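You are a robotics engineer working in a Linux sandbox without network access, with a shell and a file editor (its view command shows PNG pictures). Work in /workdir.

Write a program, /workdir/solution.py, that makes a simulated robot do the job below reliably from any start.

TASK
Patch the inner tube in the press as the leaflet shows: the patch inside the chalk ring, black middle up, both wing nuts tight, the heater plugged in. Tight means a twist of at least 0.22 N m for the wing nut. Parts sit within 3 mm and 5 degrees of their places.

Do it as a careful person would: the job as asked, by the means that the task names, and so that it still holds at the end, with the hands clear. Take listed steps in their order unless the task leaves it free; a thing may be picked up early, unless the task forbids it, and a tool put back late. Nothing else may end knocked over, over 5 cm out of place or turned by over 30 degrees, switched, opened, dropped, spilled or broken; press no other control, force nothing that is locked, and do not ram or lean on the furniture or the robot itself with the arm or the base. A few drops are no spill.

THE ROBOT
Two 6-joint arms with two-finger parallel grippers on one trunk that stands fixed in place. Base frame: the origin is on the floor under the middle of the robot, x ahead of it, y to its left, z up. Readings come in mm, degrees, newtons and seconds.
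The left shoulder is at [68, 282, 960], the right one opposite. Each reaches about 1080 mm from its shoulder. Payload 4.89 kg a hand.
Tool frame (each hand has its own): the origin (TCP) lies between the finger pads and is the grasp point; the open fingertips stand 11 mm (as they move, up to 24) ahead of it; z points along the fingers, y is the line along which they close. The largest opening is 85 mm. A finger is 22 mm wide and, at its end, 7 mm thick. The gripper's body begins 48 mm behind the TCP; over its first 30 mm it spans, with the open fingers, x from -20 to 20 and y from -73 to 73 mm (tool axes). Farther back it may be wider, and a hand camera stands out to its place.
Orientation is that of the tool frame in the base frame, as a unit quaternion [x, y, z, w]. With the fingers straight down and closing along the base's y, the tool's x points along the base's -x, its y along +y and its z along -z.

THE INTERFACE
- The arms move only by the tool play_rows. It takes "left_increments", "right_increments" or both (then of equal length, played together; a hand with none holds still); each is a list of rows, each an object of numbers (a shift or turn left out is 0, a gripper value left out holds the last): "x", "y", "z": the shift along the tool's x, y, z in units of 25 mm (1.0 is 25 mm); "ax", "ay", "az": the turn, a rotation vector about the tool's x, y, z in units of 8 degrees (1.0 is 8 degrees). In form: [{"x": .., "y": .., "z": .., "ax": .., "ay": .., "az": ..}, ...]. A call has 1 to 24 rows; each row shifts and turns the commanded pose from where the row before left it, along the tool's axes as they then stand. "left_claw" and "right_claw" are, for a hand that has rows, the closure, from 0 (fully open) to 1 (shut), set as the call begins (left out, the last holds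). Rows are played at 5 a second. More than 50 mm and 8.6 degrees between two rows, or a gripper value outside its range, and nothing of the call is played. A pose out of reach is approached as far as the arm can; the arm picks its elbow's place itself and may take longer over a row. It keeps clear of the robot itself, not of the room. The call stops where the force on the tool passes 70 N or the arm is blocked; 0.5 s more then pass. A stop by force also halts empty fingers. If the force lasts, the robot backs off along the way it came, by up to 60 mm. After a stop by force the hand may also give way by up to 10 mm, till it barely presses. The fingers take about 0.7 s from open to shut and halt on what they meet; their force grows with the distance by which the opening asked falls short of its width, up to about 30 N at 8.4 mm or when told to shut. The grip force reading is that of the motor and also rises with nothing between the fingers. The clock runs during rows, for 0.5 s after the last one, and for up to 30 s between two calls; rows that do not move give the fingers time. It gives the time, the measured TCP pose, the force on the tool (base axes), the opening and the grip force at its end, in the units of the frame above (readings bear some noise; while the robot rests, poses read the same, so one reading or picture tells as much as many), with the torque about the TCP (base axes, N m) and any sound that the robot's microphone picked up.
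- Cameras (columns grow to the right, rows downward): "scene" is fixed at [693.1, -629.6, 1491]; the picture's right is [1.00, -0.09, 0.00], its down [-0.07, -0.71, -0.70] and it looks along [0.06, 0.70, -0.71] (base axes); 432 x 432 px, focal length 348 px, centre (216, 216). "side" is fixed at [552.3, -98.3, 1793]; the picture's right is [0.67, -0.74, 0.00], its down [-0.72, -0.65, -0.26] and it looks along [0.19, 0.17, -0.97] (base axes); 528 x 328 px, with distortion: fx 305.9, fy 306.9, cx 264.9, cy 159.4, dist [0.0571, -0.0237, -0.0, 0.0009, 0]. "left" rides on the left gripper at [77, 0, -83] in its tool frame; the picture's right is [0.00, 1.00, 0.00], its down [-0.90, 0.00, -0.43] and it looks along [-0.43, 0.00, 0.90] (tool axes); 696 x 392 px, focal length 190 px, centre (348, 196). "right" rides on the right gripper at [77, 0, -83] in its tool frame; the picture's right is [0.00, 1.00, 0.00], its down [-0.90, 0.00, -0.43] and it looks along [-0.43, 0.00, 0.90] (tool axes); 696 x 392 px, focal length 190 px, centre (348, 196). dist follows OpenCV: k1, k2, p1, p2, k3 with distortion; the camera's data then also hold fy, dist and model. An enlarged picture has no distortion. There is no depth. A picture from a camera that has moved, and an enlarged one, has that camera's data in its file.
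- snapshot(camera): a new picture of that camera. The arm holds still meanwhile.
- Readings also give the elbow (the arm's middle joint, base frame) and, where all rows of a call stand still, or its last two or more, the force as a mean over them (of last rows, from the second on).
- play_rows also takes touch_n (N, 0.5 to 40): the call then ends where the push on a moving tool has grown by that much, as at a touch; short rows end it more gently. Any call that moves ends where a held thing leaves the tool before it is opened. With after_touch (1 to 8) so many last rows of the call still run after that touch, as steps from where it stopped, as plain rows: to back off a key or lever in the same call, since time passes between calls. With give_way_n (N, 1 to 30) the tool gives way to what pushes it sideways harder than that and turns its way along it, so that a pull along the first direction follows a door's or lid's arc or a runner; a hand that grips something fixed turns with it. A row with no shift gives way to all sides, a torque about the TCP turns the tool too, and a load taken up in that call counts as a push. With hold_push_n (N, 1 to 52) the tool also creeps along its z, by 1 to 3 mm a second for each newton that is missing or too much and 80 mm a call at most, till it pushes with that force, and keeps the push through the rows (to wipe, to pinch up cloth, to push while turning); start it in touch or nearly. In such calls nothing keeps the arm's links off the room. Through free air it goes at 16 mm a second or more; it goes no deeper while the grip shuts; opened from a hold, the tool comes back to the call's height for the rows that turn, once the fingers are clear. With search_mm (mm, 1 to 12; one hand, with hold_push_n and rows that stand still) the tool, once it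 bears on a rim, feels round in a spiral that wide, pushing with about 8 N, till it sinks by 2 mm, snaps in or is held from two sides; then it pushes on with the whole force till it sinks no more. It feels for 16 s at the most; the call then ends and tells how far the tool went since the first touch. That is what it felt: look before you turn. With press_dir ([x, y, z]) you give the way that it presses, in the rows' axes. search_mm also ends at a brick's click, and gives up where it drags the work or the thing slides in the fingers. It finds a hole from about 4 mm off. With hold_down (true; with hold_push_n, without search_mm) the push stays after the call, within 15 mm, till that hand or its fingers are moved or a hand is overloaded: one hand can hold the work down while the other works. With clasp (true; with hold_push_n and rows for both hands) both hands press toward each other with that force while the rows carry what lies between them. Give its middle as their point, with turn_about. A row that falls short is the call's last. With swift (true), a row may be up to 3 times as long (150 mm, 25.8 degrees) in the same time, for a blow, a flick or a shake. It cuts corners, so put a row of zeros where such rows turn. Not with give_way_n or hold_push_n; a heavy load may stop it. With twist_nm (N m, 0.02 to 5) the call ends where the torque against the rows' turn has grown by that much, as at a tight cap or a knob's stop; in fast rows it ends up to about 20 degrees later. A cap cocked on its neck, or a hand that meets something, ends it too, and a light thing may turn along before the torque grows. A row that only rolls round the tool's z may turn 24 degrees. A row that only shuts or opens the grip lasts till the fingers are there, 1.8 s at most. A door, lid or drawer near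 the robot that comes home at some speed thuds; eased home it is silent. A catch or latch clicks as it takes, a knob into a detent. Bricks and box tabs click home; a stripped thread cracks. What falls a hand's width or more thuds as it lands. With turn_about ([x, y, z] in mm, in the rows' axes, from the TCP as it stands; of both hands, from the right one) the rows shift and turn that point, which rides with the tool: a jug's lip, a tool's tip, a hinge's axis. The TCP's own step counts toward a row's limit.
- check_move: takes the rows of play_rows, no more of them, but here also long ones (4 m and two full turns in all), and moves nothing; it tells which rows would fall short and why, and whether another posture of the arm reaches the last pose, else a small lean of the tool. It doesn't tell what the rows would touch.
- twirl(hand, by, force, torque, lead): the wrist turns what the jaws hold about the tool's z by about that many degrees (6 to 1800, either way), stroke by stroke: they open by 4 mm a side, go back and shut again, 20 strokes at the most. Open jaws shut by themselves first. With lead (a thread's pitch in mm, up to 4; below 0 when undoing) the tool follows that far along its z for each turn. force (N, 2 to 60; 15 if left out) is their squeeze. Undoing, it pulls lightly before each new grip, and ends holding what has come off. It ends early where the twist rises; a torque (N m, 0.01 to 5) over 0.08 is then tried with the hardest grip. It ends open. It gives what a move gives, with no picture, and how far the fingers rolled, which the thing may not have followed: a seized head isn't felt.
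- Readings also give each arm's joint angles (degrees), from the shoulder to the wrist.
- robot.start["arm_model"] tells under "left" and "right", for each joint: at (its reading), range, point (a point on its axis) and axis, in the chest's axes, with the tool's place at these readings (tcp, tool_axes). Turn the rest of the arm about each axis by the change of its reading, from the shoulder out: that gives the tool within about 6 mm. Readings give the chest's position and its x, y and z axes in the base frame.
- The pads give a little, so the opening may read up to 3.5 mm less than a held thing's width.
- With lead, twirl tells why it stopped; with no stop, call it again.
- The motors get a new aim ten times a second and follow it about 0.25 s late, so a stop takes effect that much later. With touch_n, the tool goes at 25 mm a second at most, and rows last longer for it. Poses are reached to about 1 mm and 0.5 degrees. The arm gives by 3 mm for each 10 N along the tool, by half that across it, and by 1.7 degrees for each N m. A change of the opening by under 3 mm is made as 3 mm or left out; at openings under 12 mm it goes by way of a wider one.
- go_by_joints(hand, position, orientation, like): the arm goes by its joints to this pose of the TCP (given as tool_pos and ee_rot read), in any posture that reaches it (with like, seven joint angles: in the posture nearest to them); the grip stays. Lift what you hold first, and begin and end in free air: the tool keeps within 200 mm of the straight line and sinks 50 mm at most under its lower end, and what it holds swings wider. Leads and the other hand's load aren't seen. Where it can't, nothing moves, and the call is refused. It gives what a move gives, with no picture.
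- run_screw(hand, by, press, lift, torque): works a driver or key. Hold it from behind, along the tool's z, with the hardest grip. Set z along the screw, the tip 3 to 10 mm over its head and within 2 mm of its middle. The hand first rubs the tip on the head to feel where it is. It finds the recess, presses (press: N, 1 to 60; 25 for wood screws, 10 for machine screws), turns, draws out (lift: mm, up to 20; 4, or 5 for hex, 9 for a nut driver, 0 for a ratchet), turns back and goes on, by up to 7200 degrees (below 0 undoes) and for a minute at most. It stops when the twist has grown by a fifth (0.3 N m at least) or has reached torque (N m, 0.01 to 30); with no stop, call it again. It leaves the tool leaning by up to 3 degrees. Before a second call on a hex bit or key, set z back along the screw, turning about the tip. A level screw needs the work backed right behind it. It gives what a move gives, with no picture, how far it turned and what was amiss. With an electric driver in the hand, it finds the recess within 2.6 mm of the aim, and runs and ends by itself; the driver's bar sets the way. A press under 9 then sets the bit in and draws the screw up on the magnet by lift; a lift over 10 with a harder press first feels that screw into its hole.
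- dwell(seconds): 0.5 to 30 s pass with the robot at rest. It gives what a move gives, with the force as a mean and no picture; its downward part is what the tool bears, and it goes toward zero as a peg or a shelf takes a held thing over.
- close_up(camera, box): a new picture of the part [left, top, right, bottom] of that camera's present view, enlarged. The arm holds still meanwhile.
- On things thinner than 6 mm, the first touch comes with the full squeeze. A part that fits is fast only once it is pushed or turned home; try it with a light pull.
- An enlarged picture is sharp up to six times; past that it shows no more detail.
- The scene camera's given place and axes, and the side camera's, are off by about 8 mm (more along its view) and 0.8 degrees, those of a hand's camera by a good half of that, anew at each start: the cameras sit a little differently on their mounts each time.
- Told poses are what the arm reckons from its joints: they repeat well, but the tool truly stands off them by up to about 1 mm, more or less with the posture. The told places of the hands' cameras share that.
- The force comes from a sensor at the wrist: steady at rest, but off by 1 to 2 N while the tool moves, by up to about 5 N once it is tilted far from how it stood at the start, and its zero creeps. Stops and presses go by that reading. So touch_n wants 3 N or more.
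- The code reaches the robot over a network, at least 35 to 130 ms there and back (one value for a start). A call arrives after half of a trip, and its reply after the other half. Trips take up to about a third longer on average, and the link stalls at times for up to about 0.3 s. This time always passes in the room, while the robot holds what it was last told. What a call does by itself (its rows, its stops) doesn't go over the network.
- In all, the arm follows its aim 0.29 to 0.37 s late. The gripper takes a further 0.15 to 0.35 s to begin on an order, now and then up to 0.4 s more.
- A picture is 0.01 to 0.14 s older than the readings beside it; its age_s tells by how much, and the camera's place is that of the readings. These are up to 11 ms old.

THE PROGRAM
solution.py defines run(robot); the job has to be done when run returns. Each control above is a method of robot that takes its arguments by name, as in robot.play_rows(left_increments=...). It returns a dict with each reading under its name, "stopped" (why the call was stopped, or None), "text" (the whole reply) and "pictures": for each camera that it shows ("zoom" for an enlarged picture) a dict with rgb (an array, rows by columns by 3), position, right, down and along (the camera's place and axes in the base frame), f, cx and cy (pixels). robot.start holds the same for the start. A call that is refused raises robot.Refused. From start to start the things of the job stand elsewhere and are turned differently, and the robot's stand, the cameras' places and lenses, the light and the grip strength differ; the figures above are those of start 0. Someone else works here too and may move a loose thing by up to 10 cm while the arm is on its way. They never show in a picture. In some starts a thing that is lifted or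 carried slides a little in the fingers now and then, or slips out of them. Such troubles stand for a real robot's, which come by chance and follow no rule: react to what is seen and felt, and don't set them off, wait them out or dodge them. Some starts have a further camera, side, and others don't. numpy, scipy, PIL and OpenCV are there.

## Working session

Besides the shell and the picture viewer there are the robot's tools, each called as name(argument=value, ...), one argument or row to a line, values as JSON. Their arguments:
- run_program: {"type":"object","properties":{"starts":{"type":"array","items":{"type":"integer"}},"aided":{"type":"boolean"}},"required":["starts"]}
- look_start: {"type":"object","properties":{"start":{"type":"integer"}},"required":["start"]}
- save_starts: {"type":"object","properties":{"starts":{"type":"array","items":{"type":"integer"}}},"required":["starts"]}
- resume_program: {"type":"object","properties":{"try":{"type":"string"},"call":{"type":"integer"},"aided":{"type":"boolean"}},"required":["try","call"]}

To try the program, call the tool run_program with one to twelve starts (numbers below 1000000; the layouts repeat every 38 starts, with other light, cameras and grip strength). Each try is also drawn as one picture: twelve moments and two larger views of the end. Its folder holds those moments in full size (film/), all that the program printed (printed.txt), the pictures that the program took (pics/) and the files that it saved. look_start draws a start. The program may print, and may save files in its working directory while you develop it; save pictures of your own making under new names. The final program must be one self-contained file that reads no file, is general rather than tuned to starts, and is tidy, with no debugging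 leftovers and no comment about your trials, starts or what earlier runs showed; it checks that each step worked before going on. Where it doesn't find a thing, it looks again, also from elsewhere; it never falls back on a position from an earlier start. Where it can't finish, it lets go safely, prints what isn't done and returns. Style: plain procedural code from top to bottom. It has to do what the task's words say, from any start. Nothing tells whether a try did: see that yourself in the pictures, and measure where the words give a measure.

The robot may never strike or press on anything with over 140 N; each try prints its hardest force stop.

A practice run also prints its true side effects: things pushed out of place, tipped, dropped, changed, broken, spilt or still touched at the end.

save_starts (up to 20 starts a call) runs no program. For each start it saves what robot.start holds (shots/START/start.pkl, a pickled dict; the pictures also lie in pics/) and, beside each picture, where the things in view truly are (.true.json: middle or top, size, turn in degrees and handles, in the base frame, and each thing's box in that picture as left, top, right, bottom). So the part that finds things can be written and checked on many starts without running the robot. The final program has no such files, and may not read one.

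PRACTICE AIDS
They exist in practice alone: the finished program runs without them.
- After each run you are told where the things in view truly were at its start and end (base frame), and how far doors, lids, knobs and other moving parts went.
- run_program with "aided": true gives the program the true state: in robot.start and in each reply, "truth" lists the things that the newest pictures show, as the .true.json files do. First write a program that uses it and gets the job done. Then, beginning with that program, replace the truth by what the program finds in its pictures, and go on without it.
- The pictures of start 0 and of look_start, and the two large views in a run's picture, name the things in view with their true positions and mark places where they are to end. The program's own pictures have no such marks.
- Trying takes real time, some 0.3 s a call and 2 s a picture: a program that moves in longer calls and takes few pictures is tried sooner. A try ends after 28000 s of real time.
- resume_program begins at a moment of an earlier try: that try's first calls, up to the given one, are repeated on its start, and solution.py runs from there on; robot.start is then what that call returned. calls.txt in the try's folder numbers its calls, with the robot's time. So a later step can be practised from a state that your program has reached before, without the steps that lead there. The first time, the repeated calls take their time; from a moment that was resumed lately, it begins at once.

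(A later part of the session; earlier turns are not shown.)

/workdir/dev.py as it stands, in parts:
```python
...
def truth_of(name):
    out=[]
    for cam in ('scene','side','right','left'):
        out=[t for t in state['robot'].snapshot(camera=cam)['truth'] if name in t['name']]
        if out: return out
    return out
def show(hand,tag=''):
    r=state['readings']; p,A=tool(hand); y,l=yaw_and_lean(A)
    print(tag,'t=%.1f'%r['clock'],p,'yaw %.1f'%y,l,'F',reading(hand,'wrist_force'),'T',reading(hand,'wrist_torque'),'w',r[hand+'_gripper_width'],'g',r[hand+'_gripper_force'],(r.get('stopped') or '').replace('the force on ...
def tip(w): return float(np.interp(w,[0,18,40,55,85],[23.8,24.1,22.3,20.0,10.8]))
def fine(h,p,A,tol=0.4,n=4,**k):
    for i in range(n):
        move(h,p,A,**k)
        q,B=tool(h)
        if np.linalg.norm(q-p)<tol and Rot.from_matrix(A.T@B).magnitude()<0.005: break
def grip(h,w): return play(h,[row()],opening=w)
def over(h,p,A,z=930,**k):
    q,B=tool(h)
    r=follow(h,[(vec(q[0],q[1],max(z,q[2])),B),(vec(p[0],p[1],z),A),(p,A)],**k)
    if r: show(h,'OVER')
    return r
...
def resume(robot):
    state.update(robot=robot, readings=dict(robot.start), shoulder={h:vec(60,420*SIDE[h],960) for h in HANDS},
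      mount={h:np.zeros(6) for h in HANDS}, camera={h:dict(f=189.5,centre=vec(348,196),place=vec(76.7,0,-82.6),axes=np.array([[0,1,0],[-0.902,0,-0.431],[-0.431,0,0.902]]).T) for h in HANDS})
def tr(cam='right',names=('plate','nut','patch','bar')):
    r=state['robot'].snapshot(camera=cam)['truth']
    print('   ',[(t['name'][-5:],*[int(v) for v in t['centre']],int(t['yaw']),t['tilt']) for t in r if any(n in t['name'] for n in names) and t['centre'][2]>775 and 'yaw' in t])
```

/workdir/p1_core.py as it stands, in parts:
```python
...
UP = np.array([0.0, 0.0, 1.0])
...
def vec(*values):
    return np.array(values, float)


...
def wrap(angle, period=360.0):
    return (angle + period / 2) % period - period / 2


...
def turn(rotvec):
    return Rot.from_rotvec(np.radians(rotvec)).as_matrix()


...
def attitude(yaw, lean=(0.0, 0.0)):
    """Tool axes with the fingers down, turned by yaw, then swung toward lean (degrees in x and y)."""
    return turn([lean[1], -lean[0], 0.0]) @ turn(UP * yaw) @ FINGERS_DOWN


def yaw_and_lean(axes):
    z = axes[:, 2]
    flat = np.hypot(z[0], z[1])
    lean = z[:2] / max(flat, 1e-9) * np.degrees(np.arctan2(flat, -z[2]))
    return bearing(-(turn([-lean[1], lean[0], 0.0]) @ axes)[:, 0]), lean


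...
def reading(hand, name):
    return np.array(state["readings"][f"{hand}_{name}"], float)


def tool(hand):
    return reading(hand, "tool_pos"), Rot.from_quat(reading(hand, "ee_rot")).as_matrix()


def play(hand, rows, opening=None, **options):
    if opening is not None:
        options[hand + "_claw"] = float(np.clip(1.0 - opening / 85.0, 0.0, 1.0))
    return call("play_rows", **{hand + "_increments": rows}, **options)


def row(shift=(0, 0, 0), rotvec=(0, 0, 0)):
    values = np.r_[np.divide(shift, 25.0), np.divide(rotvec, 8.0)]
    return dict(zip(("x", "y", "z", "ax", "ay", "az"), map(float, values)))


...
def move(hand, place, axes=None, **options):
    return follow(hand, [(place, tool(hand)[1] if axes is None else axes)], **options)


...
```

```bash
cd /workdir && ls runs && tail -30 runs/012_start28/printed.txt && sed -n 130,145p runs/012_start28/calls.txt | cut -c1-220; nproc; free -g
```

```text
003_start0
004_start0
005_start0
006_start28
006_start4
007_start4
008_start28
009_start28
010_start28
011_start28
012_start28
touch t=98.5 [636.3  35.2 860.7] yaw 0.2 [-0.12  0.23] F [-0.3 -0.3  0.6] T [ 0.03 -0.02 -0.01] w 16.8 g 31.8 stopped in row 5 (right hand): touch
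turn t=101.8 [636.1  35.  860.2] yaw -147.4 [-0.35  0.38] F [-1.4  2.8 -0.1] T [-0.09 -0.18  0.02] w 16.8 g 31.6 
    [('plate', 691, 35, 787, -20, 0), ('p bar', 690, 35, 822, 90, 0), ('g nut', 636, 35, 844, -148, 0)]
turn t=132.5 [636.1  35.1 857.5] yaw -147.8 [-0.17  0.19] F [-1.6  2.8  0.1] T [-0.05 -0.09  0.03] w 16.8 g 32.2 
    [('plate', 691, 35, 787, -20, 0), ('p bar', 690, 35, 822, 90, 0), ('g nut', 636, 35, 842, 34, 0)]
turn t=165.4 [636.  35. 856.] yaw -147.6 [-0.22 -0.06] F [-2.2  5.1 -0.2] T [ 0.   -0.07  0.02] w 16.8 g 31.4 
    [('plate', 691, 35, 787, -20, 0), ('p bar', 690, 35, 822, 90, 0), ('g nut', 636, 35, 840, -145, 0)]
turn t=195.6 [636.1  35.1 853.7] yaw -147.7 [ 0.03 -0.11] F [-0.8  2.8  0.1] T [-0.03 -0.01  0.03] w 16.8 g 31.5 
    [('plate', 691, 35, 787, -20, 0), ('p bar', 690, 35, 822, 90, 0), ('g nut', 636, 35, 838, 36, 0)]
turn t=221.1 [636.   35.1 852.4] yaw -147.6 [-0.33 -0.1 ] F [-1.   2.7 -0.1] T [-0.04 -0.01  0.04] w 16.8 g 31.8 
turn t=237.1 [635.9  35.1 851.6] yaw -147.6 [0.08 0.14] F [-0.8  3.1  0.3] T [-0.04  0.01  0.04] w 16.8 g 31.9 
    [('plate', 691, 34, 787, -20, 1), ('p bar', 689, 35, 822, 90, 1), ('g nut', 636, 35, 836, -141, 0)]
turn t=253.0 [636.3  35.1 851.3] yaw -147.6 [-0.03  0.11] F [-0.4  2.8 -0.5] T [0.02 0.03 0.04] w 16.8 g 31.6 
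turn t=265.0 [636.3  34.9 851. ] yaw -32.2 [-0.14 -0.08] F [-0.3  0.2  0.1] T [ 0.03  0.08 -0.04] w 16.8 g 31.8 stopped in row 10 (right hand): the torque grew by the amount asked
stop t=265.0 [636.3  34.9 851. ] yaw -32.2 [-0.14 -0.08] F [-0.3  0.2  0.1] T [ 0.03  0.08 -0.04] w 16.8 g 31.8 stopped in row 10 (right hand): the torque grew by the amount asked
    [('plate', 692, 35, 788, -20, 3), ('p bar', 689, 35, 823, 90, 3), ('g nut', 636, 35, 836, -24, 0)]
step t=266.3 [636.3  34.9 851. ] yaw -35.1 [-0.14 -0.07] F [-0.2  0.7  0.2] T [-0.02  0.02  0.04] w 16.8 g 31.8 
step t=267.6 [636.3  34.9 851. ] yaw -37.8 [-0.25 -0.03] F [-0.5 -0.1 -0.1] T [ 0.02 -0.02  0.04] w 16.8 g 32.1 
step t=268.9 [636.3  34.9 851. ] yaw -40.9 [-0.25 -0.03] F [-0.4 -0.1 -0.4] T [ 0.01 -0.01  0.05] w 16.8 g 31.4 
step t=270.2 [636.3  34.8 851. ] yaw -43.8 [-0.15 -0.06] F [ 1.   0.7 -0.3] T [-0.08  0.04  0.04] w 16.8 g 31.8 
step t=271.5 [636.3  34.8 851. ] yaw -46.8 [-0.15 -0.06] F [-0.7  0.2 -0.1] T [-0.03  0.    0.04] w 16.8 g 31.8 
step t=272.8 [636.3  34.8 851. ] yaw -49.9 [-0.1   0.05] F [ 1.   0.3 -0.4] T [-0.07  0.02  0.06] w 16.8 g 31.6 
step t=274.1 [636.2  34.8 851. ] yaw -53.0 [-0.1   0.05] F [ 0.7  0.5 -0.3] T [-0.12  0.05  0.06] w 16.8 g 31.7 
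step t=275.4 [636.2  34.8 850.9] yaw -55.9 [-0.1   0.05] F [ 0.  -0.1  0.1] T [-0.02  0.01  0.04] w 16.8 g 31.6 
step t=276.6 [636.2  34.7 850.9] yaw -59.0 [-0.04  0.16] F [0.6 0.5 0.1] T [-0.1   0.04  0.06] w 16.8 g 31.8 
step t=277.9 [636.2  34.7 850.9] yaw -62.0 [-0.1   0.06] F [0.9 0.8 0. ] T [-0.08  0.01  0.06] w 16.8 g 32.0 
step t=279.2 [636.3  34.8 850.9] yaw -65.0 [-0.29  0.18] F [0.5 0.2 0. ] T [-0.06  0.09  0.06] w 16.8 g 31.4 
step t=280.5 [636.2  34.8 850.9] yaw -68.2 [-0.35  0.1 ] F [ 0.   0.  -0.3] T [-0.03  0.01  0.05] w 16.8 g 31.8 
    [('plate', 692, 35, 788, -20, 3), ('p bar', 689, 35, 823, 90, 4), ('g nut', 636, 35, 836, -59, 0)]
130 202.1 s play_rows
131 204.3 s play_rows
132 207.0 s play_rows
133 208.9 s play_rows
134 211.2 s play_rows
135 212.1 s play_rows
136 213.6 s play_rows
137 221.1 s play_rows
138 222.7 s play_rows
139 225.0 s play_rows
140 225.9 s play_rows
141 227.6 s play_rows
142 237.1 s play_rows
143 238.6 s play_rows
144 238.6 s snapshot
145 240.9 s play_rows
2
               total        used        free      shared  buff/cache   available
Mem:               3           0           3           0           0           3
Swap:              0           0           0
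```

View /workdir/start0/pics/000_scene.png

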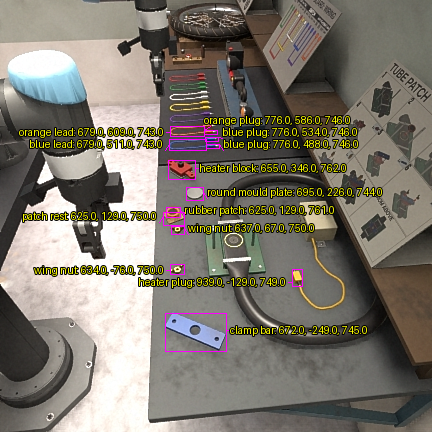

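```bash
cd /workdir && cat > exp.py <<'EOF'

def stroke(h,axis,z,yaw,angle=180.,n=8,**k):
    r=play(h,[row()]+[row((0,0,1.25*angle/360/n),(0,0,angle/n))]*n,opening=0,**k)
    return r
def back(h,axis,z,yaw):
    p,A=tool(h)
    d=(yaw-yaw_and_lean(A)[0])%360
    n=int(np.ceil(d/22.5))
    rows=[row()]+[row(rotvec=(0,0,-d/n))]*n
    B=A@turn((0,0,-d)); T=attitude(yaw)
    rows+=[row(B.T@(vec(*axis,z)-p),Rot.from_matrix(B.T@T).as_rotvec(degrees=True))]
    play(h,rows,opening=50)
def run(robot):
    resume(robot)
    h='right'
    show(h,'start')
    move(h,tool(h)[0]+UP*60)
    nut=[t for t in truth_of('wing nut') if t['centre'][2]<770]
    print(nut)
    n=nut[0]; c=np.array(n['centre'],float)
    yaw=wrap(n['yaw'],180)
    A=attitude(yaw)
    over(h,vec(c[0],c[1],800),A,opening=33)
    fine(h,vec(c[0],c[1],742+tip(17)),A)
    grip(h,0); show(h,'grip')
    S=(744,35)
    over(h,vec(*S,875),attitude(90)); fine(h,vec(*S,869),attitude(90))
    move(h,vec(*S,855),touch_n=4,step=1.5); show(h,'touch')
    z=tool(h)[0][2]
    for k in range(12):
        r=stroke(h,S,z,90,twist_nm=0.15)
        z-=0.625
        if k%3==0 or r['stopped']: show(h,'turn')
        if r['stopped']: break
        back(h,S,z+0.3,90)
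        if k%4==0: show(h,'back')
    tr()
    grip(h,0)
    for k in range(40):
        r=play(h,[row((0,0,0.0),(0,0,5))]+[row()]*2); show(h,'step')
        if 'sound' in r: print(r['sound'])
        if reading(h,'wrist_torque')[2]>0.36: break
    grip(h,50); move(h,tool(h)[0]+UP*40); tr()
EOF
cat p1_core.py p2_press.py dev.py exp.py > solution.py
```

```text
(no output)
```

resume_program(
  try="012_start28",
  call=138,
  aided=true,
)

```text
start 28: the program ran to its end; ended at 315 s after 65 calls; force stops 0; side effects: none; picture: runs/013_start28/film.png
truly, at the start (base frame, mm): rubber patch middle [538.0, 110.0, 761.0], turned -87.0 degrees; round mould plate middle [587.0, -30.0, 744.0], turned -20.0 degrees; heater block middle [567.0, 292.0, 762.0], turned -45.0 degrees; clamp bar middle [703.0, -272.0, 745.0], turned 19.0 degrees; wing nut middle [618.0, -151.0, 750.0], turned 5.0 degrees; wing nut middle [639.0, -101.0, 750.0], turned -95.0 degrees; heater plug middle [833.0, -61.0, 749.0], turned 84.0 degrees; blue plug middle [676.0, 538.0, 746.0], turned -90.0 degrees; patch rest middle [538.0, 110.0, 750.0], turned -87.0 degrees; blue plug middle [676.0, 584.0, 746.0], turned -90.0 degrees; blue lead middle [579.0, 561.0, 743.0]; orange plug middle [676.0, 636.0, 746.0], turned -90.0 degrees
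truly, at the end (base frame, mm): round mould plate middle [691.0, 35.0, 787.0], turned -20.0 degrees; heater block middle [691.0, 34.0, 813.0], turned -90.0 degrees; clamp bar middle [690.0, 35.0, 822.0], turned 90.0 degrees; wing nut middle [636.0, 35.0, 837.0], turned 37.0 degrees; wing nut middle [593.0, -166.0, 750.0], turned -96.0 degrees; heater plug middle [833.0, -61.0, 749.0], turned 84.0 degrees; punctured inner tube middle [903.0, 35.0, 760.0]; heater lead middle [897.0, -90.0, 744.0]; patch rest middle [538.0, 110.0, 750.0], turned -87.0 degrees; leaflet middle [1044.0, 35.0, 1033.0], turned -90.0 degrees; blue lead middle [579.0, 561.0, 743.0]; blue plug middle [676.0, 538.0, 746.0], turned -90.0 degrees; orange lead middle [579.0, 659.0, 743.0]; blue plug middle [676.0, 584.0, 746.0], turned -90.0 degrees; orange plug middle [676.0, 636.0, 746.0], turned -90.0 degrees
] yaw -4.7 [-0.1   0.35] F [ 0.4  0.1 -0.2] T [-0.01  0.08  0.17] w 7.7 g 31.4 
step t=286.9 [744.2  34.8 859.2] yaw -9.5 [-0.09  0.35] F [ 0.3 -0.2 -0.1] T [-0.01  0.04  0.17] w 7.7 g 31.7 
step t=288.2 [744.2  34.8 859.2] yaw -14.3 [-0.07  0.36] F [ 0.7  0.3 -0.1] T [-0.01  0.04  0.19] w 7.2 g 31.2 
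step t=289.5 [744.2  34.8 859.2] yaw -19.3 [0.04 0.23] F [-0.1 -0.3  0.2] T [ 0.01 -0.01  0.27] w 7.7 g 31.3 
step t=290.8 [744.3  34.8 859.2] yaw -24.5 [-0.45  0.1 ] F [ 0.4 -0.2  0.2] T [-0.06  0.03  0.23] w 7.7 g 32.0 
step t=292.1 [744.3  34.7 859.2] yaw -29.4 [-0.33  0.09] F [ 0.1 -0.7  0.2] T [0.01 0.   0.19] w 7.7 g 31.5 
step t=293.4 [744.3  34.7 859.2] yaw -34.6 [-0.33  0.1 ] F [ 0.5  0.  -0.4] T [-0.04  0.05  0.2 ] w 7.7 g 32.2 
step t=294.7 [744.3  34.6 859.2] yaw -39.5 [-0.32  0.12] F [-0.1 -0.2  0. ] T [-0.01  0.01  0.15] w 7.7 g 31.7 
step t=295.9 [744.3  34.6 859.2] yaw -44.5 [-0.32  0.13] F [0.2 0.3 0. ] T [-0.04 -0.06  0.2 ] w 7.2 g 31.8 
step t=297.2 [744.3  34.6 859.2] yaw -49.4 [-0.31  0.14] F [0.1 0.  0.2] T [-0.05 -0.01  0.27] w 7.7 g 31.8 
step t=298.5 [744.2  34.5 859.2] yaw -54.5 [-0.31  0.16] F [-0.1  0.1  0.1] T [-0.06  0.01  0.23] w 7.7 g 31.7 
step t=299.8 [744.2  34.5 859.2] yaw -59.7 [-0.3   0.17] F [ 0.1 -0.7  0.6] T [0.04 0.04 0.22] w 7.7 g 31.7 
step t=301.1 [744.2  34.5 859.2] yaw -64.4 [-0.29  0.18] F [-0.3  0.   0.1] T [-0.03 -0.06  0.16] w 7.7 g 31.9 
step t=302.4 [744.1  34.4 859.2] yaw -69.6 [-0.28  0.2 ] F [ 0.3  0.4 -0.1] T [-0.09  0.05  0.15] w 7.7 g 31.8 
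step t=303.7 [744.1  34.4 859.2] yaw -74.4 [-0.27  0.21] F [ 0.4 -0.3  0.3] T [0.03 0.07 0.19] w 7.2 g 31.8 
step t=305.0 [744.   34.5 859.2] yaw -79.1 [-0.26  0.22] F [0.5 0.  0.1] T [-0.03  0.21  0.28] w 7.7 g 31.6 
step t=306.3 [744.   34.5 859.2] yaw -84.3 [-0.25  0.23] F [0.  0.  0.3] T [0.02 0.05 0.2 ] w 7.7 g 32.2 
step t=307.6 [743.9  34.5 859.2] yaw -89.7 [-0.16  0.32] F [ 0.1 -0.1  0.4] T [-0.03  0.02  0.19] w 7.7 g 32.0 
step t=308.9 [743.9  34.5 859.2] yaw -94.6 [-0.15  0.33] F [0.7 0.4 0.2] T [-0.05  0.13  0.17] w 7.7 g 32.1 
step t=310.1 [743.9  34.5 859.2] yaw -99.5 [-0.3   0.35] F [ 0.2 -0.2  0.3] T [0.02 0.03 0.18] w 7.7 g 31.7 
step t=311.4 [743.8  34.5 859.2] yaw -104.5 [-0.19  0.43] F [-0.7  0.6  0.1] T [-0.14 -0.09  0.19] w 7.2 g 31.7 
step t=312.7 [743.8  34.6 859.2] yaw -109.5 [-0.17  0.44] F [0.3 0.2 0. ] T [-0.04  0.02  0.24] w 7.7 g 31.4 
    [('plate', 691, 35, 787, -20, 0), ('p bar', 690, 35, 822, 90, 0), ('g nut', 636, 35, 837, 37, 0)]
```

```bash
cd /workdir && head -24 runs/013_start28/printed.txt
```

```text
start t=222.7 [636.8  34.1 853.4] yaw -147.6 [-0.33 -0.1 ] F [-0.3 -0.1 -0.2] T [ 0.   -0.04 -0.01] w 49.6 g 0.0 
[{'name': 'wing nut', 'centre': [639.0, -101.0, 750.0], 'size': [39.0, 17.0, 20.0], 'yaw': -95.0, 'tilt': 0, 'foot_top_z': [740.0, 760.0]}]
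grip t=237.3 [ 638.2 -101.4  765.7] yaw 84.7 [ 0.16 -0.01] F [-0.2  0.   0.1] T [-0.01 -0.03  0.  ] w 0.0 g 25.5 
touch t=245.8 [744.   35.3 862.3] yaw 90.0 [-0.16  0.  ] F [-0.3  0.1  1.5] T [-0.02 -0.02  0.  ] w 0.0 g 26.1 stopped in row 8 (right hand): touch
turn t=248.2 [743.7  35.1 862.3] yaw -90.0 [ 0.08 -0.24] F [-0.7  0.2  2.3] T [-0.08 -0.03  0.  ] w 0.0 g 25.6 
back t=251.5 [744.2  34.8 861.1] yaw 90.2 [0.16 0.  ] F [ 0.5 -0.1  0. ] T [ 0.    0.06 -0.01] w 49.9 g 0.1 
turn t=260.1 [744.   34.7 859.2] yaw 89.2 [-0.32  0.16] F [ 0.  -0.1 -0.5] T [-0.02  0.   -0.21] w 7.7 g 31.4 stopped in row 3 (right hand): the torque grew by the amount asked
    [('plate', 691, 35, 787, -20, 0), ('p bar', 690, 35, 822, 90, 0), ('g nut', 636, 35, 837, 37, 0)]
step t=262.4 [743.9  34.9 859.2] yaw 85.4 [-0.16  0.17] F [0.4 0.6 0. ] T [-0.06  0.03  0.17] w 7.7 g 31.8 
step t=263.7 [743.9  34.8 859.2] yaw 80.5 [-0.22  0.26] F [ 0.4 -0.2  0.1] T [0.02 0.03 0.17] w 7.7 g 31.9 
step t=265.0 [743.9  34.9 859.2] yaw 75.6 [-0.14  0.18] F [ 0.6  0.2 -0.3] T [-0.03  0.04  0.19] w 7.2 g 31.7 
step t=266.3 [743.9  34.9 859.2] yaw 70.8 [-0.13  0.19] F [ 1.3  0.9 -0.1] T [-0.08  0.07  0.22] w 7.7 g 31.5 
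step t=267.6 [743.9  34.9 859.2] yaw 65.5 [-0.03  0.25] F [ 0.4 -0.3 -0.3] T [-0.02 -0.08  0.2 ] w 7.7 g 31.6 
step t=268.9 [744.   35.  859.2] yaw 60.5 [-0.02  0.26] F [ 0.2  0.2 -0.3] T [-0.04  0.    0.22] w 7.7 g 32.1 
step t=270.1 [744.   35.  859.2] yaw 55.5 [-0.01  0.26] F [ 0.5  0.1 -0.2] T [-0.03  0.03  0.2 ] w 7.7 g 31.5 
step t=271.4 [744.   35.  859.2] yaw 50.6 [0.01 0.26] F [ 0.4  0.3 -0.1] T [-0.05  0.01  0.15] w 7.7 g 31.5 
step t=272.7 [744.   35.  859.2] yaw 45.6 [0.02 0.26] F [0.  0.1 0.2] T [-0.09 -0.01  0.19] w 7.2 g 32.2 
step t=274.0 [744.1  35.  859.2] yaw 40.5 [0.03 0.25] F [0.7 0.3 0.3] T [-0.1   0.03  0.29] w 7.7 g 31.9 
step t=275.3 [744.3  35.1 859.2] yaw 35.4 [-0.4   0.11] F [0.1 0.4 0.4] T [-0.05 -0.01  0.24] w 7.7 g 31.4 
step t=276.6 [744.3  35.1 859.2] yaw 30.3 [-0.28  0.16] F [ 0.2  0.4 -0.1] T [-0.1  -0.03  0.21] w 7.7 g 32.0 
step t=277.9 [744.4  35.1 859.2] yaw 25.7 [-0.27  0.17] F [ 0.6 -0.1  0.4] T [-0.02  0.04  0.18] w 7.7 g 32.1 
step t=279.2 [744.5  35.1 859.2] yaw 20.6 [-0.27  0.18] F [ 0.7 -0.5  0.3] T [0.   0.06 0.17] w 7.7 g 31.5 
step t=280.5 [744.1  34.9 859.2] yaw 15.6 [-0.14  0.21] F [-0.1 -0.3 -0.1] T [ 0.07 -0.01  0.19] w 7.2 g 32.0 
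step t=281.8 [744.2  34.9 859.2] yaw 10.7 [-0.15  0.33] F [ 0.6 -0.1  0.3] T [-0.08  0.04  0.28] w 7.7 g 32.1 
```

View /workdir/runs/013_start28/film.png

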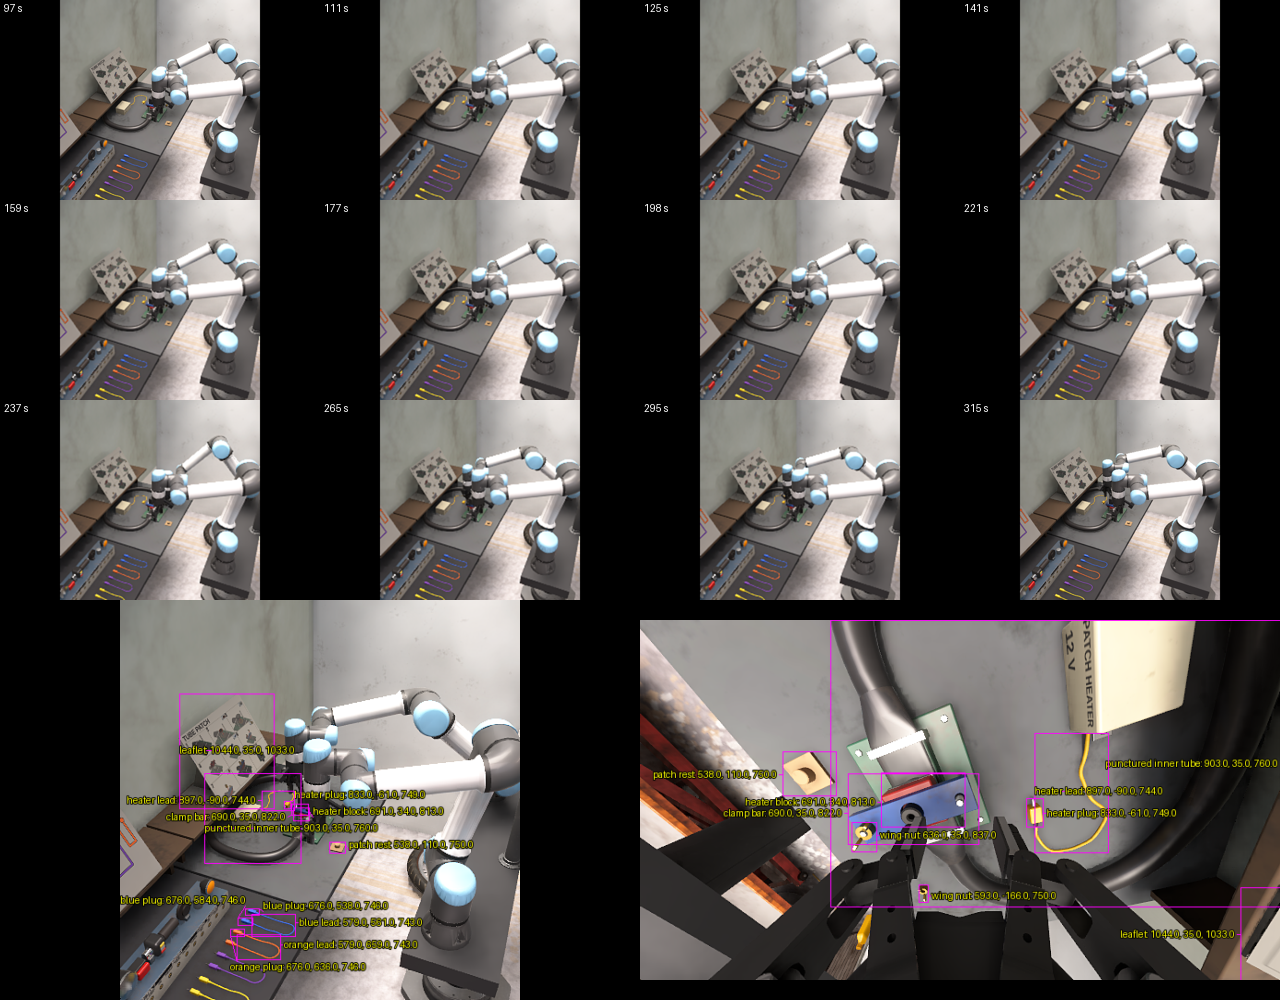

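```bash
cd /workdir && cat > exp.py <<'EOF'

def stroke(h,axis,z,yaw,angle=180.,n=8,**k):
    r=play(h,[row()]+[row((0,0,1.25*angle/360/n),(0,0,angle/n))]*n,opening=0,**k)
    return r
def back(h,axis,z,yaw):
    p,A=tool(h)
    d=(yaw-yaw_and_lean(A)[0])%360
    n=int(np.ceil(d/22.5))
    rows=[row()]+[row(rotvec=(0,0,-d/n))]*n
    B=A@turn((0,0,-d)); T=attitude(yaw)
    rows+=[row(B.T@(vec(*axis,z)-p),Rot.from_matrix(B.T@T).as_rotvec(degrees=True))]
    play(h,rows,opening=50)
def run(robot):
    resume(robot)
    h='right'
    show(h,'start')
    move(h,tool(h)[0]+UP*60)
    last=None
    for i in range(4):
        nut=[t for t in truth_of('wing nut') if t['centre'][2]<770]
        n=nut[0]; c=np.array(n['centre'],float)
        if last is not None and np.linalg.norm(c-last)<1: break
        last=c
        yaw=wrap(n['yaw'],180)
        A=attitude(yaw)
        over(h,vec(c[0],c[1],800),A,opening=33)
    fine(h,vec(c[0],c[1],742+tip(17)),A)
    grip(h,0); show(h,'grip')
    S=(744,35)
    over(h,vec(*S,875),attitude(90)); fine(h,vec(*S,869),attitude(90))
    move(h,vec(*S,855),touch_n=4,step=1.5); show(h,'touch')
    if abs(reading(h,'gripper_width')-17)>2: return
    z=tool(h)[0][2]
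    for k in range(12):
        r=stroke(h,S,z,90,twist_nm=0.15)
        z-=0.625
        if k%3==0 or r['stopped']: show(h,'turn')
        if r['stopped']: break
        back(h,S,z+0.3,90)
        if k%4==0: show(h,'back')
    tr()
    grip(h,0)
    for k in range(20):
        r=play(h,[row((0,0,0.03),(0,0,10))]+[row()]*2); show(h,'step')
        if 'sound' in r: print(r['sound'])
        if reading(h,'wrist_torque')[2]>0.36: break
    grip(h,50); move(h,tool(h)[0]+UP*40); tr()
EOF
cat p1_core.py p2_press.py dev.py exp.py > solution.py
```

```text
(no output)
```

resume_program(
  try="012_start28",
  call=138,
  aided=true,
)

```text
start 28: the program ran to its end; ended at 339 s after 62 calls; force stops 0; side effects: none; picture: runs/014_start28/film.png
truly, at the start (base frame, mm): rubber patch middle [538.0, 110.0, 761.0], turned -87.0 degrees; round mould plate middle [587.0, -30.0, 744.0], turned -20.0 degrees; heater block middle [567.0, 292.0, 762.0], turned -45.0 degrees; clamp bar middle [703.0, -272.0, 745.0], turned 19.0 degrees; wing nut middle [618.0, -151.0, 750.0], turned 5.0 degrees; wing nut middle [639.0, -101.0, 750.0], turned -95.0 degrees; heater plug middle [833.0, -61.0, 749.0], turned 84.0 degrees; blue plug middle [676.0, 538.0, 746.0], turned -90.0 degrees; patch rest middle [538.0, 110.0, 750.0], turned -87.0 degrees; blue plug middle [676.0, 584.0, 746.0], turned -90.0 degrees; blue lead middle [579.0, 561.0, 743.0]; orange plug middle [676.0, 636.0, 746.0], turned -90.0 degrees
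truly, at the end (base frame, mm): round mould plate middle [691.0, 35.0, 787.0], turned -20.0 degrees; heater block middle [691.0, 34.0, 813.0], turned -90.0 degrees; clamp bar middle [690.0, 35.0, 822.0], turned 90.0 degrees; wing nut middle [636.0, 35.0, 837.0], turned 37.0 degrees; wing nut middle [744.0, 35.0, 839.0], turned 50.0 degrees; heater plug middle [833.0, -61.0, 749.0], turned 84.0 degrees; punctured inner tube middle [903.0, 35.0, 760.0]; heater lead middle [897.0, -90.0, 744.0]; patch rest middle [538.0, 110.0, 750.0], turned -87.0 degrees; leaflet middle [1044.0, 35.0, 1033.0], turned -90.0 degrees; blue lead middle [579.0, 561.0, 743.0]; blue plug middle [676.0, 538.0, 746.0], turned -90.0 degrees; orange lead middle [579.0, 659.0, 743.0]; blue plug middle [676.0, 584.0, 746.0], turned -90.0 degrees; orange plug middle [676.0, 636.0, 746.0], turned -90.0 degrees
 35, 837, 37, 0), ('g nut', 744, 35, 839, -151, 0)]
step t=313.2 [750.7  35.1 855.4] yaw -0.3 [ 1.26 -0.  ] F [ 1.1 -4.7  0.8] T [-0.26 -0.06  0.07] w 16.8 g 32.4 
step t=314.5 [750.3  33.9 855.4] yaw -10.6 [ 1.13 -0.22] F [ 1.6 -6.9  0.1] T [-0.3   0.01  0.08] w 16.8 g 31.5 
step t=315.8 [750.   33.  855.4] yaw -20.3 [ 1.2  -0.45] F [ -1.  -10.    0.5] T [-0.44  0.09  0.1 ] w 16.8 g 31.6 
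step t=317.0 [749.7  31.7 855.1] yaw -30.4 [ 1.02 -0.63] F [ -2.7 -13.6   1.6] T [-0.53  0.19  0.13] w 16.8 g 32.3 
step t=318.3 [749.   30.8 855.2] yaw -40.2 [ 0.63 -0.6 ] F [ -4.6 -17.    2.4] T [-0.43  0.18  0.15] w 16.8 g 31.9 
step t=319.6 [748.  30. 855.] yaw -50.6 [ 0.79 -0.75] F [ -6.7 -17.5   2.4] T [-0.6   0.29  0.14] w 16.8 g 31.5 
step t=320.9 [747.4  29.5 855.1] yaw -60.4 [ 0.46 -0.8 ] F [-12.4 -21.2   3.7] T [-0.47  0.27  0.19] w 16.8 g 31.8 
step t=322.2 [746.1  28.7 854.8] yaw -70.4 [ 0.29 -1.18] F [-13.3 -23.9   2.7] T [-0.55  0.38  0.17] w 16.8 g 32.0 
step t=323.5 [745.1  28.7 855.1] yaw -80.3 [ 0.1  -1.13] F [-16.9 -25.    3. ] T [-0.62  0.53  0.17] w 16.8 g 30.9 
step t=324.8 [744.2  30.8 854.5] yaw -90.4 [-0.08 -0.73] F [-19.4 -19.4   3.1] T [-0.38  0.49  0.12] w 16.8 g 31.3 
step t=326.1 [743.6  31.7 854.4] yaw -100.6 [-0.31 -0.7 ] F [-20.6 -16.8   2.3] T [-0.34  0.48  0.09] w 16.8 g 32.0 
step t=327.4 [743.2  33.  854.3] yaw -110.6 [ 0.04 -0.67] F [-20.9 -14.    2.9] T [-0.23  0.47  0.08] w 16.8 g 31.6 
step t=328.6 [743.4  34.  854.1] yaw -120.7 [-0.13 -0.47] F [-20.9 -11.3   1.8] T [-0.18  0.51  0.06] w 16.8 g 32.2 
step t=329.9 [743.3  34.3 854. ] yaw -130.5 [ 0.09 -0.46] F [-18.4  -8.7   1.1] T [-0.13  0.51  0.05] w 16.8 g 31.8 
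step t=331.2 [743.2  34.4 854. ] yaw -140.5 [ 0.05 -0.47] F [-18.9  -8.6   0.3] T [-0.07  0.49  0.04] w 16.8 g 32.2 
step t=332.5 [743.8  35.2 853.9] yaw -150.7 [ 0.12 -0.44] F [-18.1  -8.2   0.4] T [-0.14  0.4   0.01] w 16.8 g 31.7 
step t=333.4 [743.9  35.2 853.9] yaw -151.0 [ 0.17 -0.19] F [-17.1  -5.3  -0.1] T [-0.08  0.29  0.01] w 16.8 g 32.2 
step t=334.3 [743.9  35.2 853.9] yaw -151.0 [ 0.14 -0.08] F [-16.7  -5.3  -0.1] T [-0.09  0.33  0.02] w 16.8 g 32.1 
step t=335.2 [744.   35.2 853.9] yaw -151.2 [0. 0.] F [-17.2  -3.3  -0.4] T [-0.07  0.27  0.02] w 16.8 g 32.3 
step t=336.1 [744.1  35.2 853.9] yaw -151.3 [-0.03  0.11] F [-17.6  -1.1  -0.4] T [-0.08  0.38  0.02] w 16.8 g 32.0 
    [('plate', 691, 35, 787, -20, 0), ('p bar', 690, 35, 822, 90, 0), ('g nut', 636, 35, 837, 37, 0), ('g nut', 744, 35, 839, 50, 0)]
```

```bash
cd /workdir && cat runs/014_start28/printed.txt | head -16
```

```text
start t=222.7 [636.8  34.1 853.4] yaw -147.6 [-0.33 -0.1 ] F [-0.3 -0.1 -0.2] T [ 0.   -0.04 -0.01] w 49.6 g 0.0 
grip t=241.8 [ 593.5 -165.3  766.3] yaw 83.8 [ 0.07 -0.25] F [ 0.   0.1 -0.2] T [-0.01 -0.03  0.01] w 16.8 g 32.0 
touch t=250.5 [744.   35.2 860.3] yaw 90.0 [0.   0.32] F [0.7 0.  0.4] T [-0.03  0.12  0.01] w 16.8 g 31.1 stopped in row 8 (right hand): touch
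turn t=253.0 [743.8  34.8 859.8] yaw -90.2 [0.08 0.24] F [-3.1 -2.4  0.4] T [-0.01  0.02  0.03] w 16.8 g 31.4 
back t=256.5 [744.6  35.  860.1] yaw 89.9 [ 0.16 -0.16] F [-0.2  0.2 -0.5] T [-0.05 -0.03  0.  ] w 49.9 g 0.0 
turn t=273.4 [743.8  34.6 858.2] yaw -90.0 [ 0.08 -0.57] F [-2.7 -4.1  0. ] T [-0.09  0.19  0.05] w 16.8 g 31.7 
back t=284.5 [744.   36.8 857.6] yaw 89.8 [0.08 0.24] F [0.1 0.  0.1] T [-0.02  0.02 -0.01] w 49.9 g 0.1 
turn t=296.0 [744.   33.4 856.3] yaw -89.8 [-0.16 -0.  ] F [ -3.9 -15.6   1.7] T [-0.32  0.11  0.04] w 16.8 g 31.9 
turn t=310.9 [750.4  36.2 855.5] yaw 9.1 [1.24 0.33] F [ 0.6 -1.2  0. ] T [-0.07 -0.02 -0.01] w 16.8 g 31.6 stopped in row 6 (right hand): the torque grew by the amount asked
    [('plate', 691, 35, 787, -20, 0), ('p bar', 690, 35, 822, 90, 0), ('g nut', 636, 35, 837, 37, 0), ('g nut', 744, 35, 839, -151, 0)]
step t=313.2 [750.7  35.1 855.4] yaw -0.3 [ 1.26 -0.  ] F [ 1.1 -4.7  0.8] T [-0.26 -0.06  0.07] w 16.8 g 32.4 
step t=314.5 [750.3  33.9 855.4] yaw -10.6 [ 1.13 -0.22] F [ 1.6 -6.9  0.1] T [-0.3   0.01  0.08] w 16.8 g 31.5 
step t=315.8 [750.   33.  855.4] yaw -20.3 [ 1.2  -0.45] F [ -1.  -10.    0.5] T [-0.44  0.09  0.1 ] w 16.8 g 31.6 
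step t=317.0 [749.7  31.7 855.1] yaw -30.4 [ 1.02 -0.63] F [ -2.7 -13.6   1.6] T [-0.53  0.19  0.13] w 16.8 g 32.3 
step t=318.3 [749.   30.8 855.2] yaw -40.2 [ 0.63 -0.6 ] F [ -4.6 -17.    2.4] T [-0.43  0.18  0.15] w 16.8 g 31.9 
step t=319.6 [748.  30. 855.] yaw -50.6 [ 0.79 -0.75] F [ -6.7 -17.5   2.4] T [-0.6   0.29  0.14] w 16.8 g 31.5 
```

```bash
cd /workdir && sed -n 138,165p runs/014_start28/calls.txt | cut -c1-250 | tr '\n' ';'; ls runs/014_start28; grep -rhi "commanded" runs/00*/printed.txt | head -5
```

```text
138 222.7 s play_rows;139 223.9 s play_rows;140 224.0 s snapshot;141 229.5 s play_rows;142 232.2 s play_rows;143 232.2 s snapshot;144 234.5 s play_rows;145 234.6 s snapshot;146 236.7 s play_rows;147 236.7 s snapshot;148 237.6 s play_rows;149 238.5 s play_rows;150 239.4 s play_rows;151 240.3 s play_rows;152 241.8 s play_rows;153 244.9 s play_rows;154 245.8 s play_rows;155 246.7 s play_rows;156 247.5 s play_rows;157 248.4 s play_rows;158 250.5 s play_rows;159 253.0 s play_rows;160 256.5 s play_rows;161 259.6 s play_rows;162 263.1 s play_rows;163 266.6 s play_rows;164 270.3 s play_rows;165 273.4 s play_rows;calls.txt
film
film.png
pics
printed.txt
solution.py
stopped stopped in row 4 (right hand): the force on the tool passed its limit at 97 N (the readings are from after the stop); the commanded pose is now the measured one
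stopped stopped in row 3 (right hand): the force on the tool passed its limit at 108 N (the readings are from after the stop); the commanded pose is now the measured one
touch 85 t=25.6 [ 560.7 -110.6  750.8] yaw -0.1 [-0.23 -0.34] F [0.4 0.3 1.7] T [ 0.12  0.   -0.01] w 85.2 g 0.7 stopped in row 11 (right hand): the force on the tool changed by as much as was asked; the commanded pose now lies on the row's line, as far along as the tool got
touch 55 t=29.0 [ 560.3 -110.   760. ] yaw 0.5 [-0.11 -0.  ] F [ 0.3 -0.5  1.2] T [0.01 0.05 0.01] w 55.7 g 0.2 stopped in row 8 (right hand): the force on the tool changed by as much as was asked; the commanded pose now lies on the row's line, as far along as the tool got
touch 40 t=32.3 [ 559.9 -109.9  762.3] yaw -0.1 [-0.11  0.  ] F [0.3 0.4 1.5] T [-0.07  0.03  0.  ] w 40.3 g 0.3 stopped in row 7 (right hand): the force on the tool changed by as much as was asked; the commanded pose now lies on the row's line, as far along as the tool got
```

```bash
cd /workdir && cat > exp.py <<'EOF'

def stroke(h,angle=180.,n=8,**k):
    return play(h,[row()]+[row((0,0,1.25*angle/360/n),(0,0,angle/n))]*n,opening=0,**k)
def back(h,angle=180.):
    n=int(np.ceil(angle/22.5))
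    play(h,[row()]+[row(rotvec=(0,0,-angle/n))]*n,opening=50)
def run(robot):
    resume(robot)
    h='right'
    show(h,'start')
    for k in range(12):
        r=stroke(h,twist_nm=0.15)
        show(h,'turn')
        if r['stopped']: break
        back(h)
        if k%4==3: show(h,'back')
    tr()
    grip(h,0)
    for k in range(22):
        r=play(h,[row((0,0,0.03),(0,0,10))]+[row()]*2); show(h,'step')
        if 'sound' in r: print(r['sound'])
        if reading(h,'wrist_torque')[2]>0.36: break
    grip(h,50); move(h,tool(h)[0]+UP*40); tr()
EOF
cat p1_core.py p2_press.py dev.py exp.py > solution.py
```

```text
(no output)
```

resume_program(
  try="014_start28",
  call=158,
  aided=true,
)

```text
start 28: the program ran to its end; ended at 345 s after 38 calls; force stops 0; side effects: none; picture: runs/015_start28/film.png
truly, at the start (base frame, mm): rubber patch middle [538.0, 110.0, 761.0], turned -87.0 degrees; round mould plate middle [587.0, -30.0, 744.0], turned -20.0 degrees; heater block middle [567.0, 292.0, 762.0], turned -45.0 degrees; clamp bar middle [703.0, -272.0, 745.0], turned 19.0 degrees; wing nut middle [618.0, -151.0, 750.0], turned 5.0 degrees; wing nut middle [639.0, -101.0, 750.0], turned -95.0 degrees; heater plug middle [833.0, -61.0, 749.0], turned 84.0 degrees; blue plug middle [676.0, 538.0, 746.0], turned -90.0 degrees; patch rest middle [538.0, 110.0, 750.0], turned -87.0 degrees; blue plug middle [676.0, 584.0, 746.0], turned -90.0 degrees; blue lead middle [579.0, 561.0, 743.0]; orange plug middle [676.0, 636.0, 746.0], turned -90.0 degrees
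truly, at the end (base frame, mm): round mould plate middle [691.0, 35.0, 787.0], turned -19.0 degrees; heater block middle [691.0, 35.0, 813.0], turned -90.0 degrees; clamp bar middle [690.0, 35.0, 822.0], turned 90.0 degrees; wing nut middle [636.0, 35.0, 837.0], turned 37.0 degrees; wing nut middle [744.0, 35.0, 837.0], turned -147.0 degrees; heater plug middle [833.0, -61.0, 749.0], turned 84.0 degrees; punctured inner tube middle [903.0, 35.0, 760.0]; heater lead middle [897.0, -90.0, 744.0]; patch rest middle [538.0, 110.0, 750.0], turned -87.0 degrees; leaflet middle [1044.0, 35.0, 1033.0], turned -90.0 degrees; blue lead middle [579.0, 561.0, 743.0]; blue plug middle [676.0, 538.0, 746.0], turned -90.0 degrees; orange lead middle [579.0, 659.0, 743.0]; blue plug middle [676.0, 584.0, 746.0], turned -90.0 degrees; orange plug middle [676.0, 636.0, 746.0], turned -90.0 degrees
[-0.09  0.04  0.05] w 16.8 g 31.7 
back t=276.6 [744.6  35.4 857.5] yaw 89.8 [0.24 0.4 ] F [ 0.2 -0.1  0.1] T [-0.01  0.02  0.01] w 49.9 g 0.1 
turn t=279.7 [744.1  34.3 856.9] yaw -90.1 [-0.16  0.  ] F [-3.  -4.1  3.2] T [-0.23 -0.09  0.04] w 16.8 g 31.5 
turn t=286.1 [743.9  34.5 855.8] yaw -90.2 [-0.   -0.16] F [-2.8 -4.1  0.4] T [-0.09 -0.05  0.04] w 16.8 g 32.0 
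turn t=292.9 [744.   34.6 855.4] yaw -90.2 [0. 0.] F [-3.6 -1.9  0.8] T [-0.11  0.01  0.03] w 16.8 g 31.4 
turn t=299.5 [743.9  34.6 854.4] yaw -90.2 [0.08 0.08] F [-3.3 -1.7  3.2] T [-0.06  0.02  0.04] w 16.8 g 32.0 
back t=303.0 [744.6  35.4 854.1] yaw 90.0 [0.08 0.24] F [0.1 0.1 0.2] T [-0.02  0.    0.02] w 49.9 g 0.0 
turn t=306.3 [743.9  35.  853.2] yaw -90.2 [ 0.16 -0.  ] F [-3.3 -1.8  0.3] T [-0.03  0.01  0.04] w 16.8 g 31.9 
turn t=312.8 [744.   34.9 852.7] yaw -90.4 [ 0.16 -0.  ] F [-2.7 -1.7 -0.1] T [-0.03  0.09  0.04] w 16.8 g 31.5 
turn t=319.6 [743.9  35.  851.9] yaw -90.0 [ 0.   -0.16] F [-3.  -1.4  0.6] T [-0.02  0.03  0.03] w 16.8 g 32.1 
turn t=325.7 [744.   34.6 851.2] yaw -90.3 [ 0.16 -0.  ] F [-2.6 -4.5  0.8] T [0.01 0.   0.03] w 16.8 g 31.6 
back t=329.1 [744.7  35.2 850.6] yaw 89.8 [0.16 0.49] F [ 0.2 -0.3  0.1] T [0.02 0.02 0.01] w 49.9 g 0.1 
    [('plate', 691, 35, 787, -20, 0), ('p bar', 690, 35, 822, 90, 0), ('g nut', 636, 35, 837, 37, 0), ('g nut', 744, 35, 837, -91, 0)]
step t=331.9 [743.9  35.3 851.1] yaw 80.0 [0.12 0.4 ] F [-0.1  0.1  0.6] T [-0.07  0.13  0.09] w 16.8 g 32.1 
step t=333.2 [743.9  35.3 851.1] yaw 70.3 [0.22 0.29] F [ 0.6  0.1 -0.5] T [-0.08 -0.03  0.09] w 16.8 g 31.5 
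step t=334.5 [744.   35.4 851.1] yaw 60.2 [0.18 0.37] F [ 1.   0.2 -0.1] T [0.02 0.05 0.08] w 16.8 g 31.9 
step t=335.8 [744.   35.3 851.1] yaw 49.9 [0.26 0.25] F [-0.2 -0.9  0. ] T [ 0.04 -0.05  0.13] w 16.8 g 31.8 
step t=337.0 [744.   35.2 851. ] yaw 40.2 [0.28 0.23] F [0.2 0.7 0.2] T [-0.1  -0.03  0.22] w 16.8 g 32.2 
step t=338.3 [743.9  35.2 851. ] yaw 30.4 [0.44 0.12] F [1.1 0.3 0.5] T [-0.18  0.12  0.26] w 16.8 g 31.6 
step t=339.6 [743.9  35.1 851. ] yaw 20.7 [0.45 0.08] F [-0.6 -0.8  0.4] T [ 0.22 -0.05  0.29] w 16.8 g 32.1 
step t=340.9 [743.9  35.1 851. ] yaw 10.6 [0.22 0.14] F [-1.3 -0.5  2.5] T [-0.1   0.17  0.36] w 17.3 g 32.0 
step t=342.2 [743.9  35.1 850.9] yaw 0.9 [0.34 0.12] F [-0.1 -0.2  0.7] T [-0.18  0.31  0.5 ] w 17.3 g 31.9 
    [('plate', 691, 35, 787, -19, 0), ('p bar', 690, 35, 822, 90, 0), ('g nut', 636, 35, 837, 37, 0), ('g nut', 744, 35, 837, -147, 0)]
```

```bash
cd /workdir && cat runs/015_start28/printed.txt | head -22 | cut -c1-130
```

```text
start t=250.5 [743.9  35.  860.5] yaw 90.0 [0.   0.32] F [0.7 0.  0.4] T [-0.03  0.12  0.01] w 16.8 g 31.8 stopped in row 8 (right
turn t=253.0 [744.1  34.9 859.7] yaw -90.0 [0.08 0.24] F [-3.4 -2.5  0.4] T [ 0.02 -0.04  0.03] w 16.8 g 31.4 
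turn t=259.6 [744.   34.5 858.5] yaw -90.2 [ 0.08 -0.08] F [-2.9 -4.1  0.6] T [-0.07 -0.04  0.03] w 16.8 g 31.4 
turn t=266.5 [743.8  34.5 858. ] yaw -90.5 [-0.16  0.  ] F [-2.9 -3.6  0.4] T [-0.11 -0.03  0.03] w 16.8 g 32.0 
turn t=273.1 [743.9  34.3 857.3] yaw -90.2 [-0.16  0.  ] F [-2.3 -4.  -0.2] T [-0.09  0.04  0.05] w 16.8 g 31.7 
back t=276.6 [744.6  35.4 857.5] yaw 89.8 [0.24 0.4 ] F [ 0.2 -0.1  0.1] T [-0.01  0.02  0.01] w 49.9 g 0.1 
turn t=279.7 [744.1  34.3 856.9] yaw -90.1 [-0.16  0.  ] F [-3.  -4.1  3.2] T [-0.23 -0.09  0.04] w 16.8 g 31.5 
turn t=286.1 [743.9  34.5 855.8] yaw -90.2 [-0.   -0.16] F [-2.8 -4.1  0.4] T [-0.09 -0.05  0.04] w 16.8 g 32.0 
turn t=292.9 [744.   34.6 855.4] yaw -90.2 [0. 0.] F [-3.6 -1.9  0.8] T [-0.11  0.01  0.03] w 16.8 g 31.4 
turn t=299.5 [743.9  34.6 854.4] yaw -90.2 [0.08 0.08] F [-3.3 -1.7  3.2] T [-0.06  0.02  0.04] w 16.8 g 32.0 
back t=303.0 [744.6  35.4 854.1] yaw 90.0 [0.08 0.24] F [0.1 0.1 0.2] T [-0.02  0.    0.02] w 49.9 g 0.0 
turn t=306.3 [743.9  35.  853.2] yaw -90.2 [ 0.16 -0.  ] F [-3.3 -1.8  0.3] T [-0.03  0.01  0.04] w 16.8 g 31.9 
turn t=312.8 [744.   34.9 852.7] yaw -90.4 [ 0.16 -0.  ] F [-2.7 -1.7 -0.1] T [-0.03  0.09  0.04] w 16.8 g 31.5 
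turn t=319.6 [743.9  35.  851.9] yaw -90.0 [ 0.   -0.16] F [-3.  -1.4  0.6] T [-0.02  0.03  0.03] w 16.8 g 32.1 
turn t=325.7 [744.   34.6 851.2] yaw -90.3 [ 0.16 -0.  ] F [-2.6 -4.5  0.8] T [0.01 0.   0.03] w 16.8 g 31.6 
back t=329.1 [744.7  35.2 850.6] yaw 89.8 [0.16 0.49] F [ 0.2 -0.3  0.1] T [0.02 0.02 0.01] w 49.9 g 0.1 
    [('plate', 691, 35, 787, -20, 0), ('p bar', 690, 35, 822, 90, 0), ('g nut', 636, 35, 837, 37, 0), ('g nut', 744, 35, 837, -91,
step t=331.9 [743.9  35.3 851.1] yaw 80.0 [0.12 0.4 ] F [-0.1  0.1  0.6] T [-0.07  0.13  0.09] w 16.8 g 32.1 
step t=333.2 [743.9  35.3 851.1] yaw 70.3 [0.22 0.29] F [ 0.6  0.1 -0.5] T [-0.08 -0.03  0.09] w 16.8 g 31.5 
step t=334.5 [744.   35.4 851.1] yaw 60.2 [0.18 0.37] F [ 1.   0.2 -0.1] T [0.02 0.05 0.08] w 16.8 g 31.9 
step t=335.8 [744.   35.3 851.1] yaw 49.9 [0.26 0.25] F [-0.2 -0.9  0. ] T [ 0.04 -0.05  0.13] w 16.8 g 31.8 
step t=337.0 [744.   35.2 851. ] yaw 40.2 [0.28 0.23] F [0.2 0.7 0.2] T [-0.1  -0.03  0.22] w 16.8 g 32.2 
```

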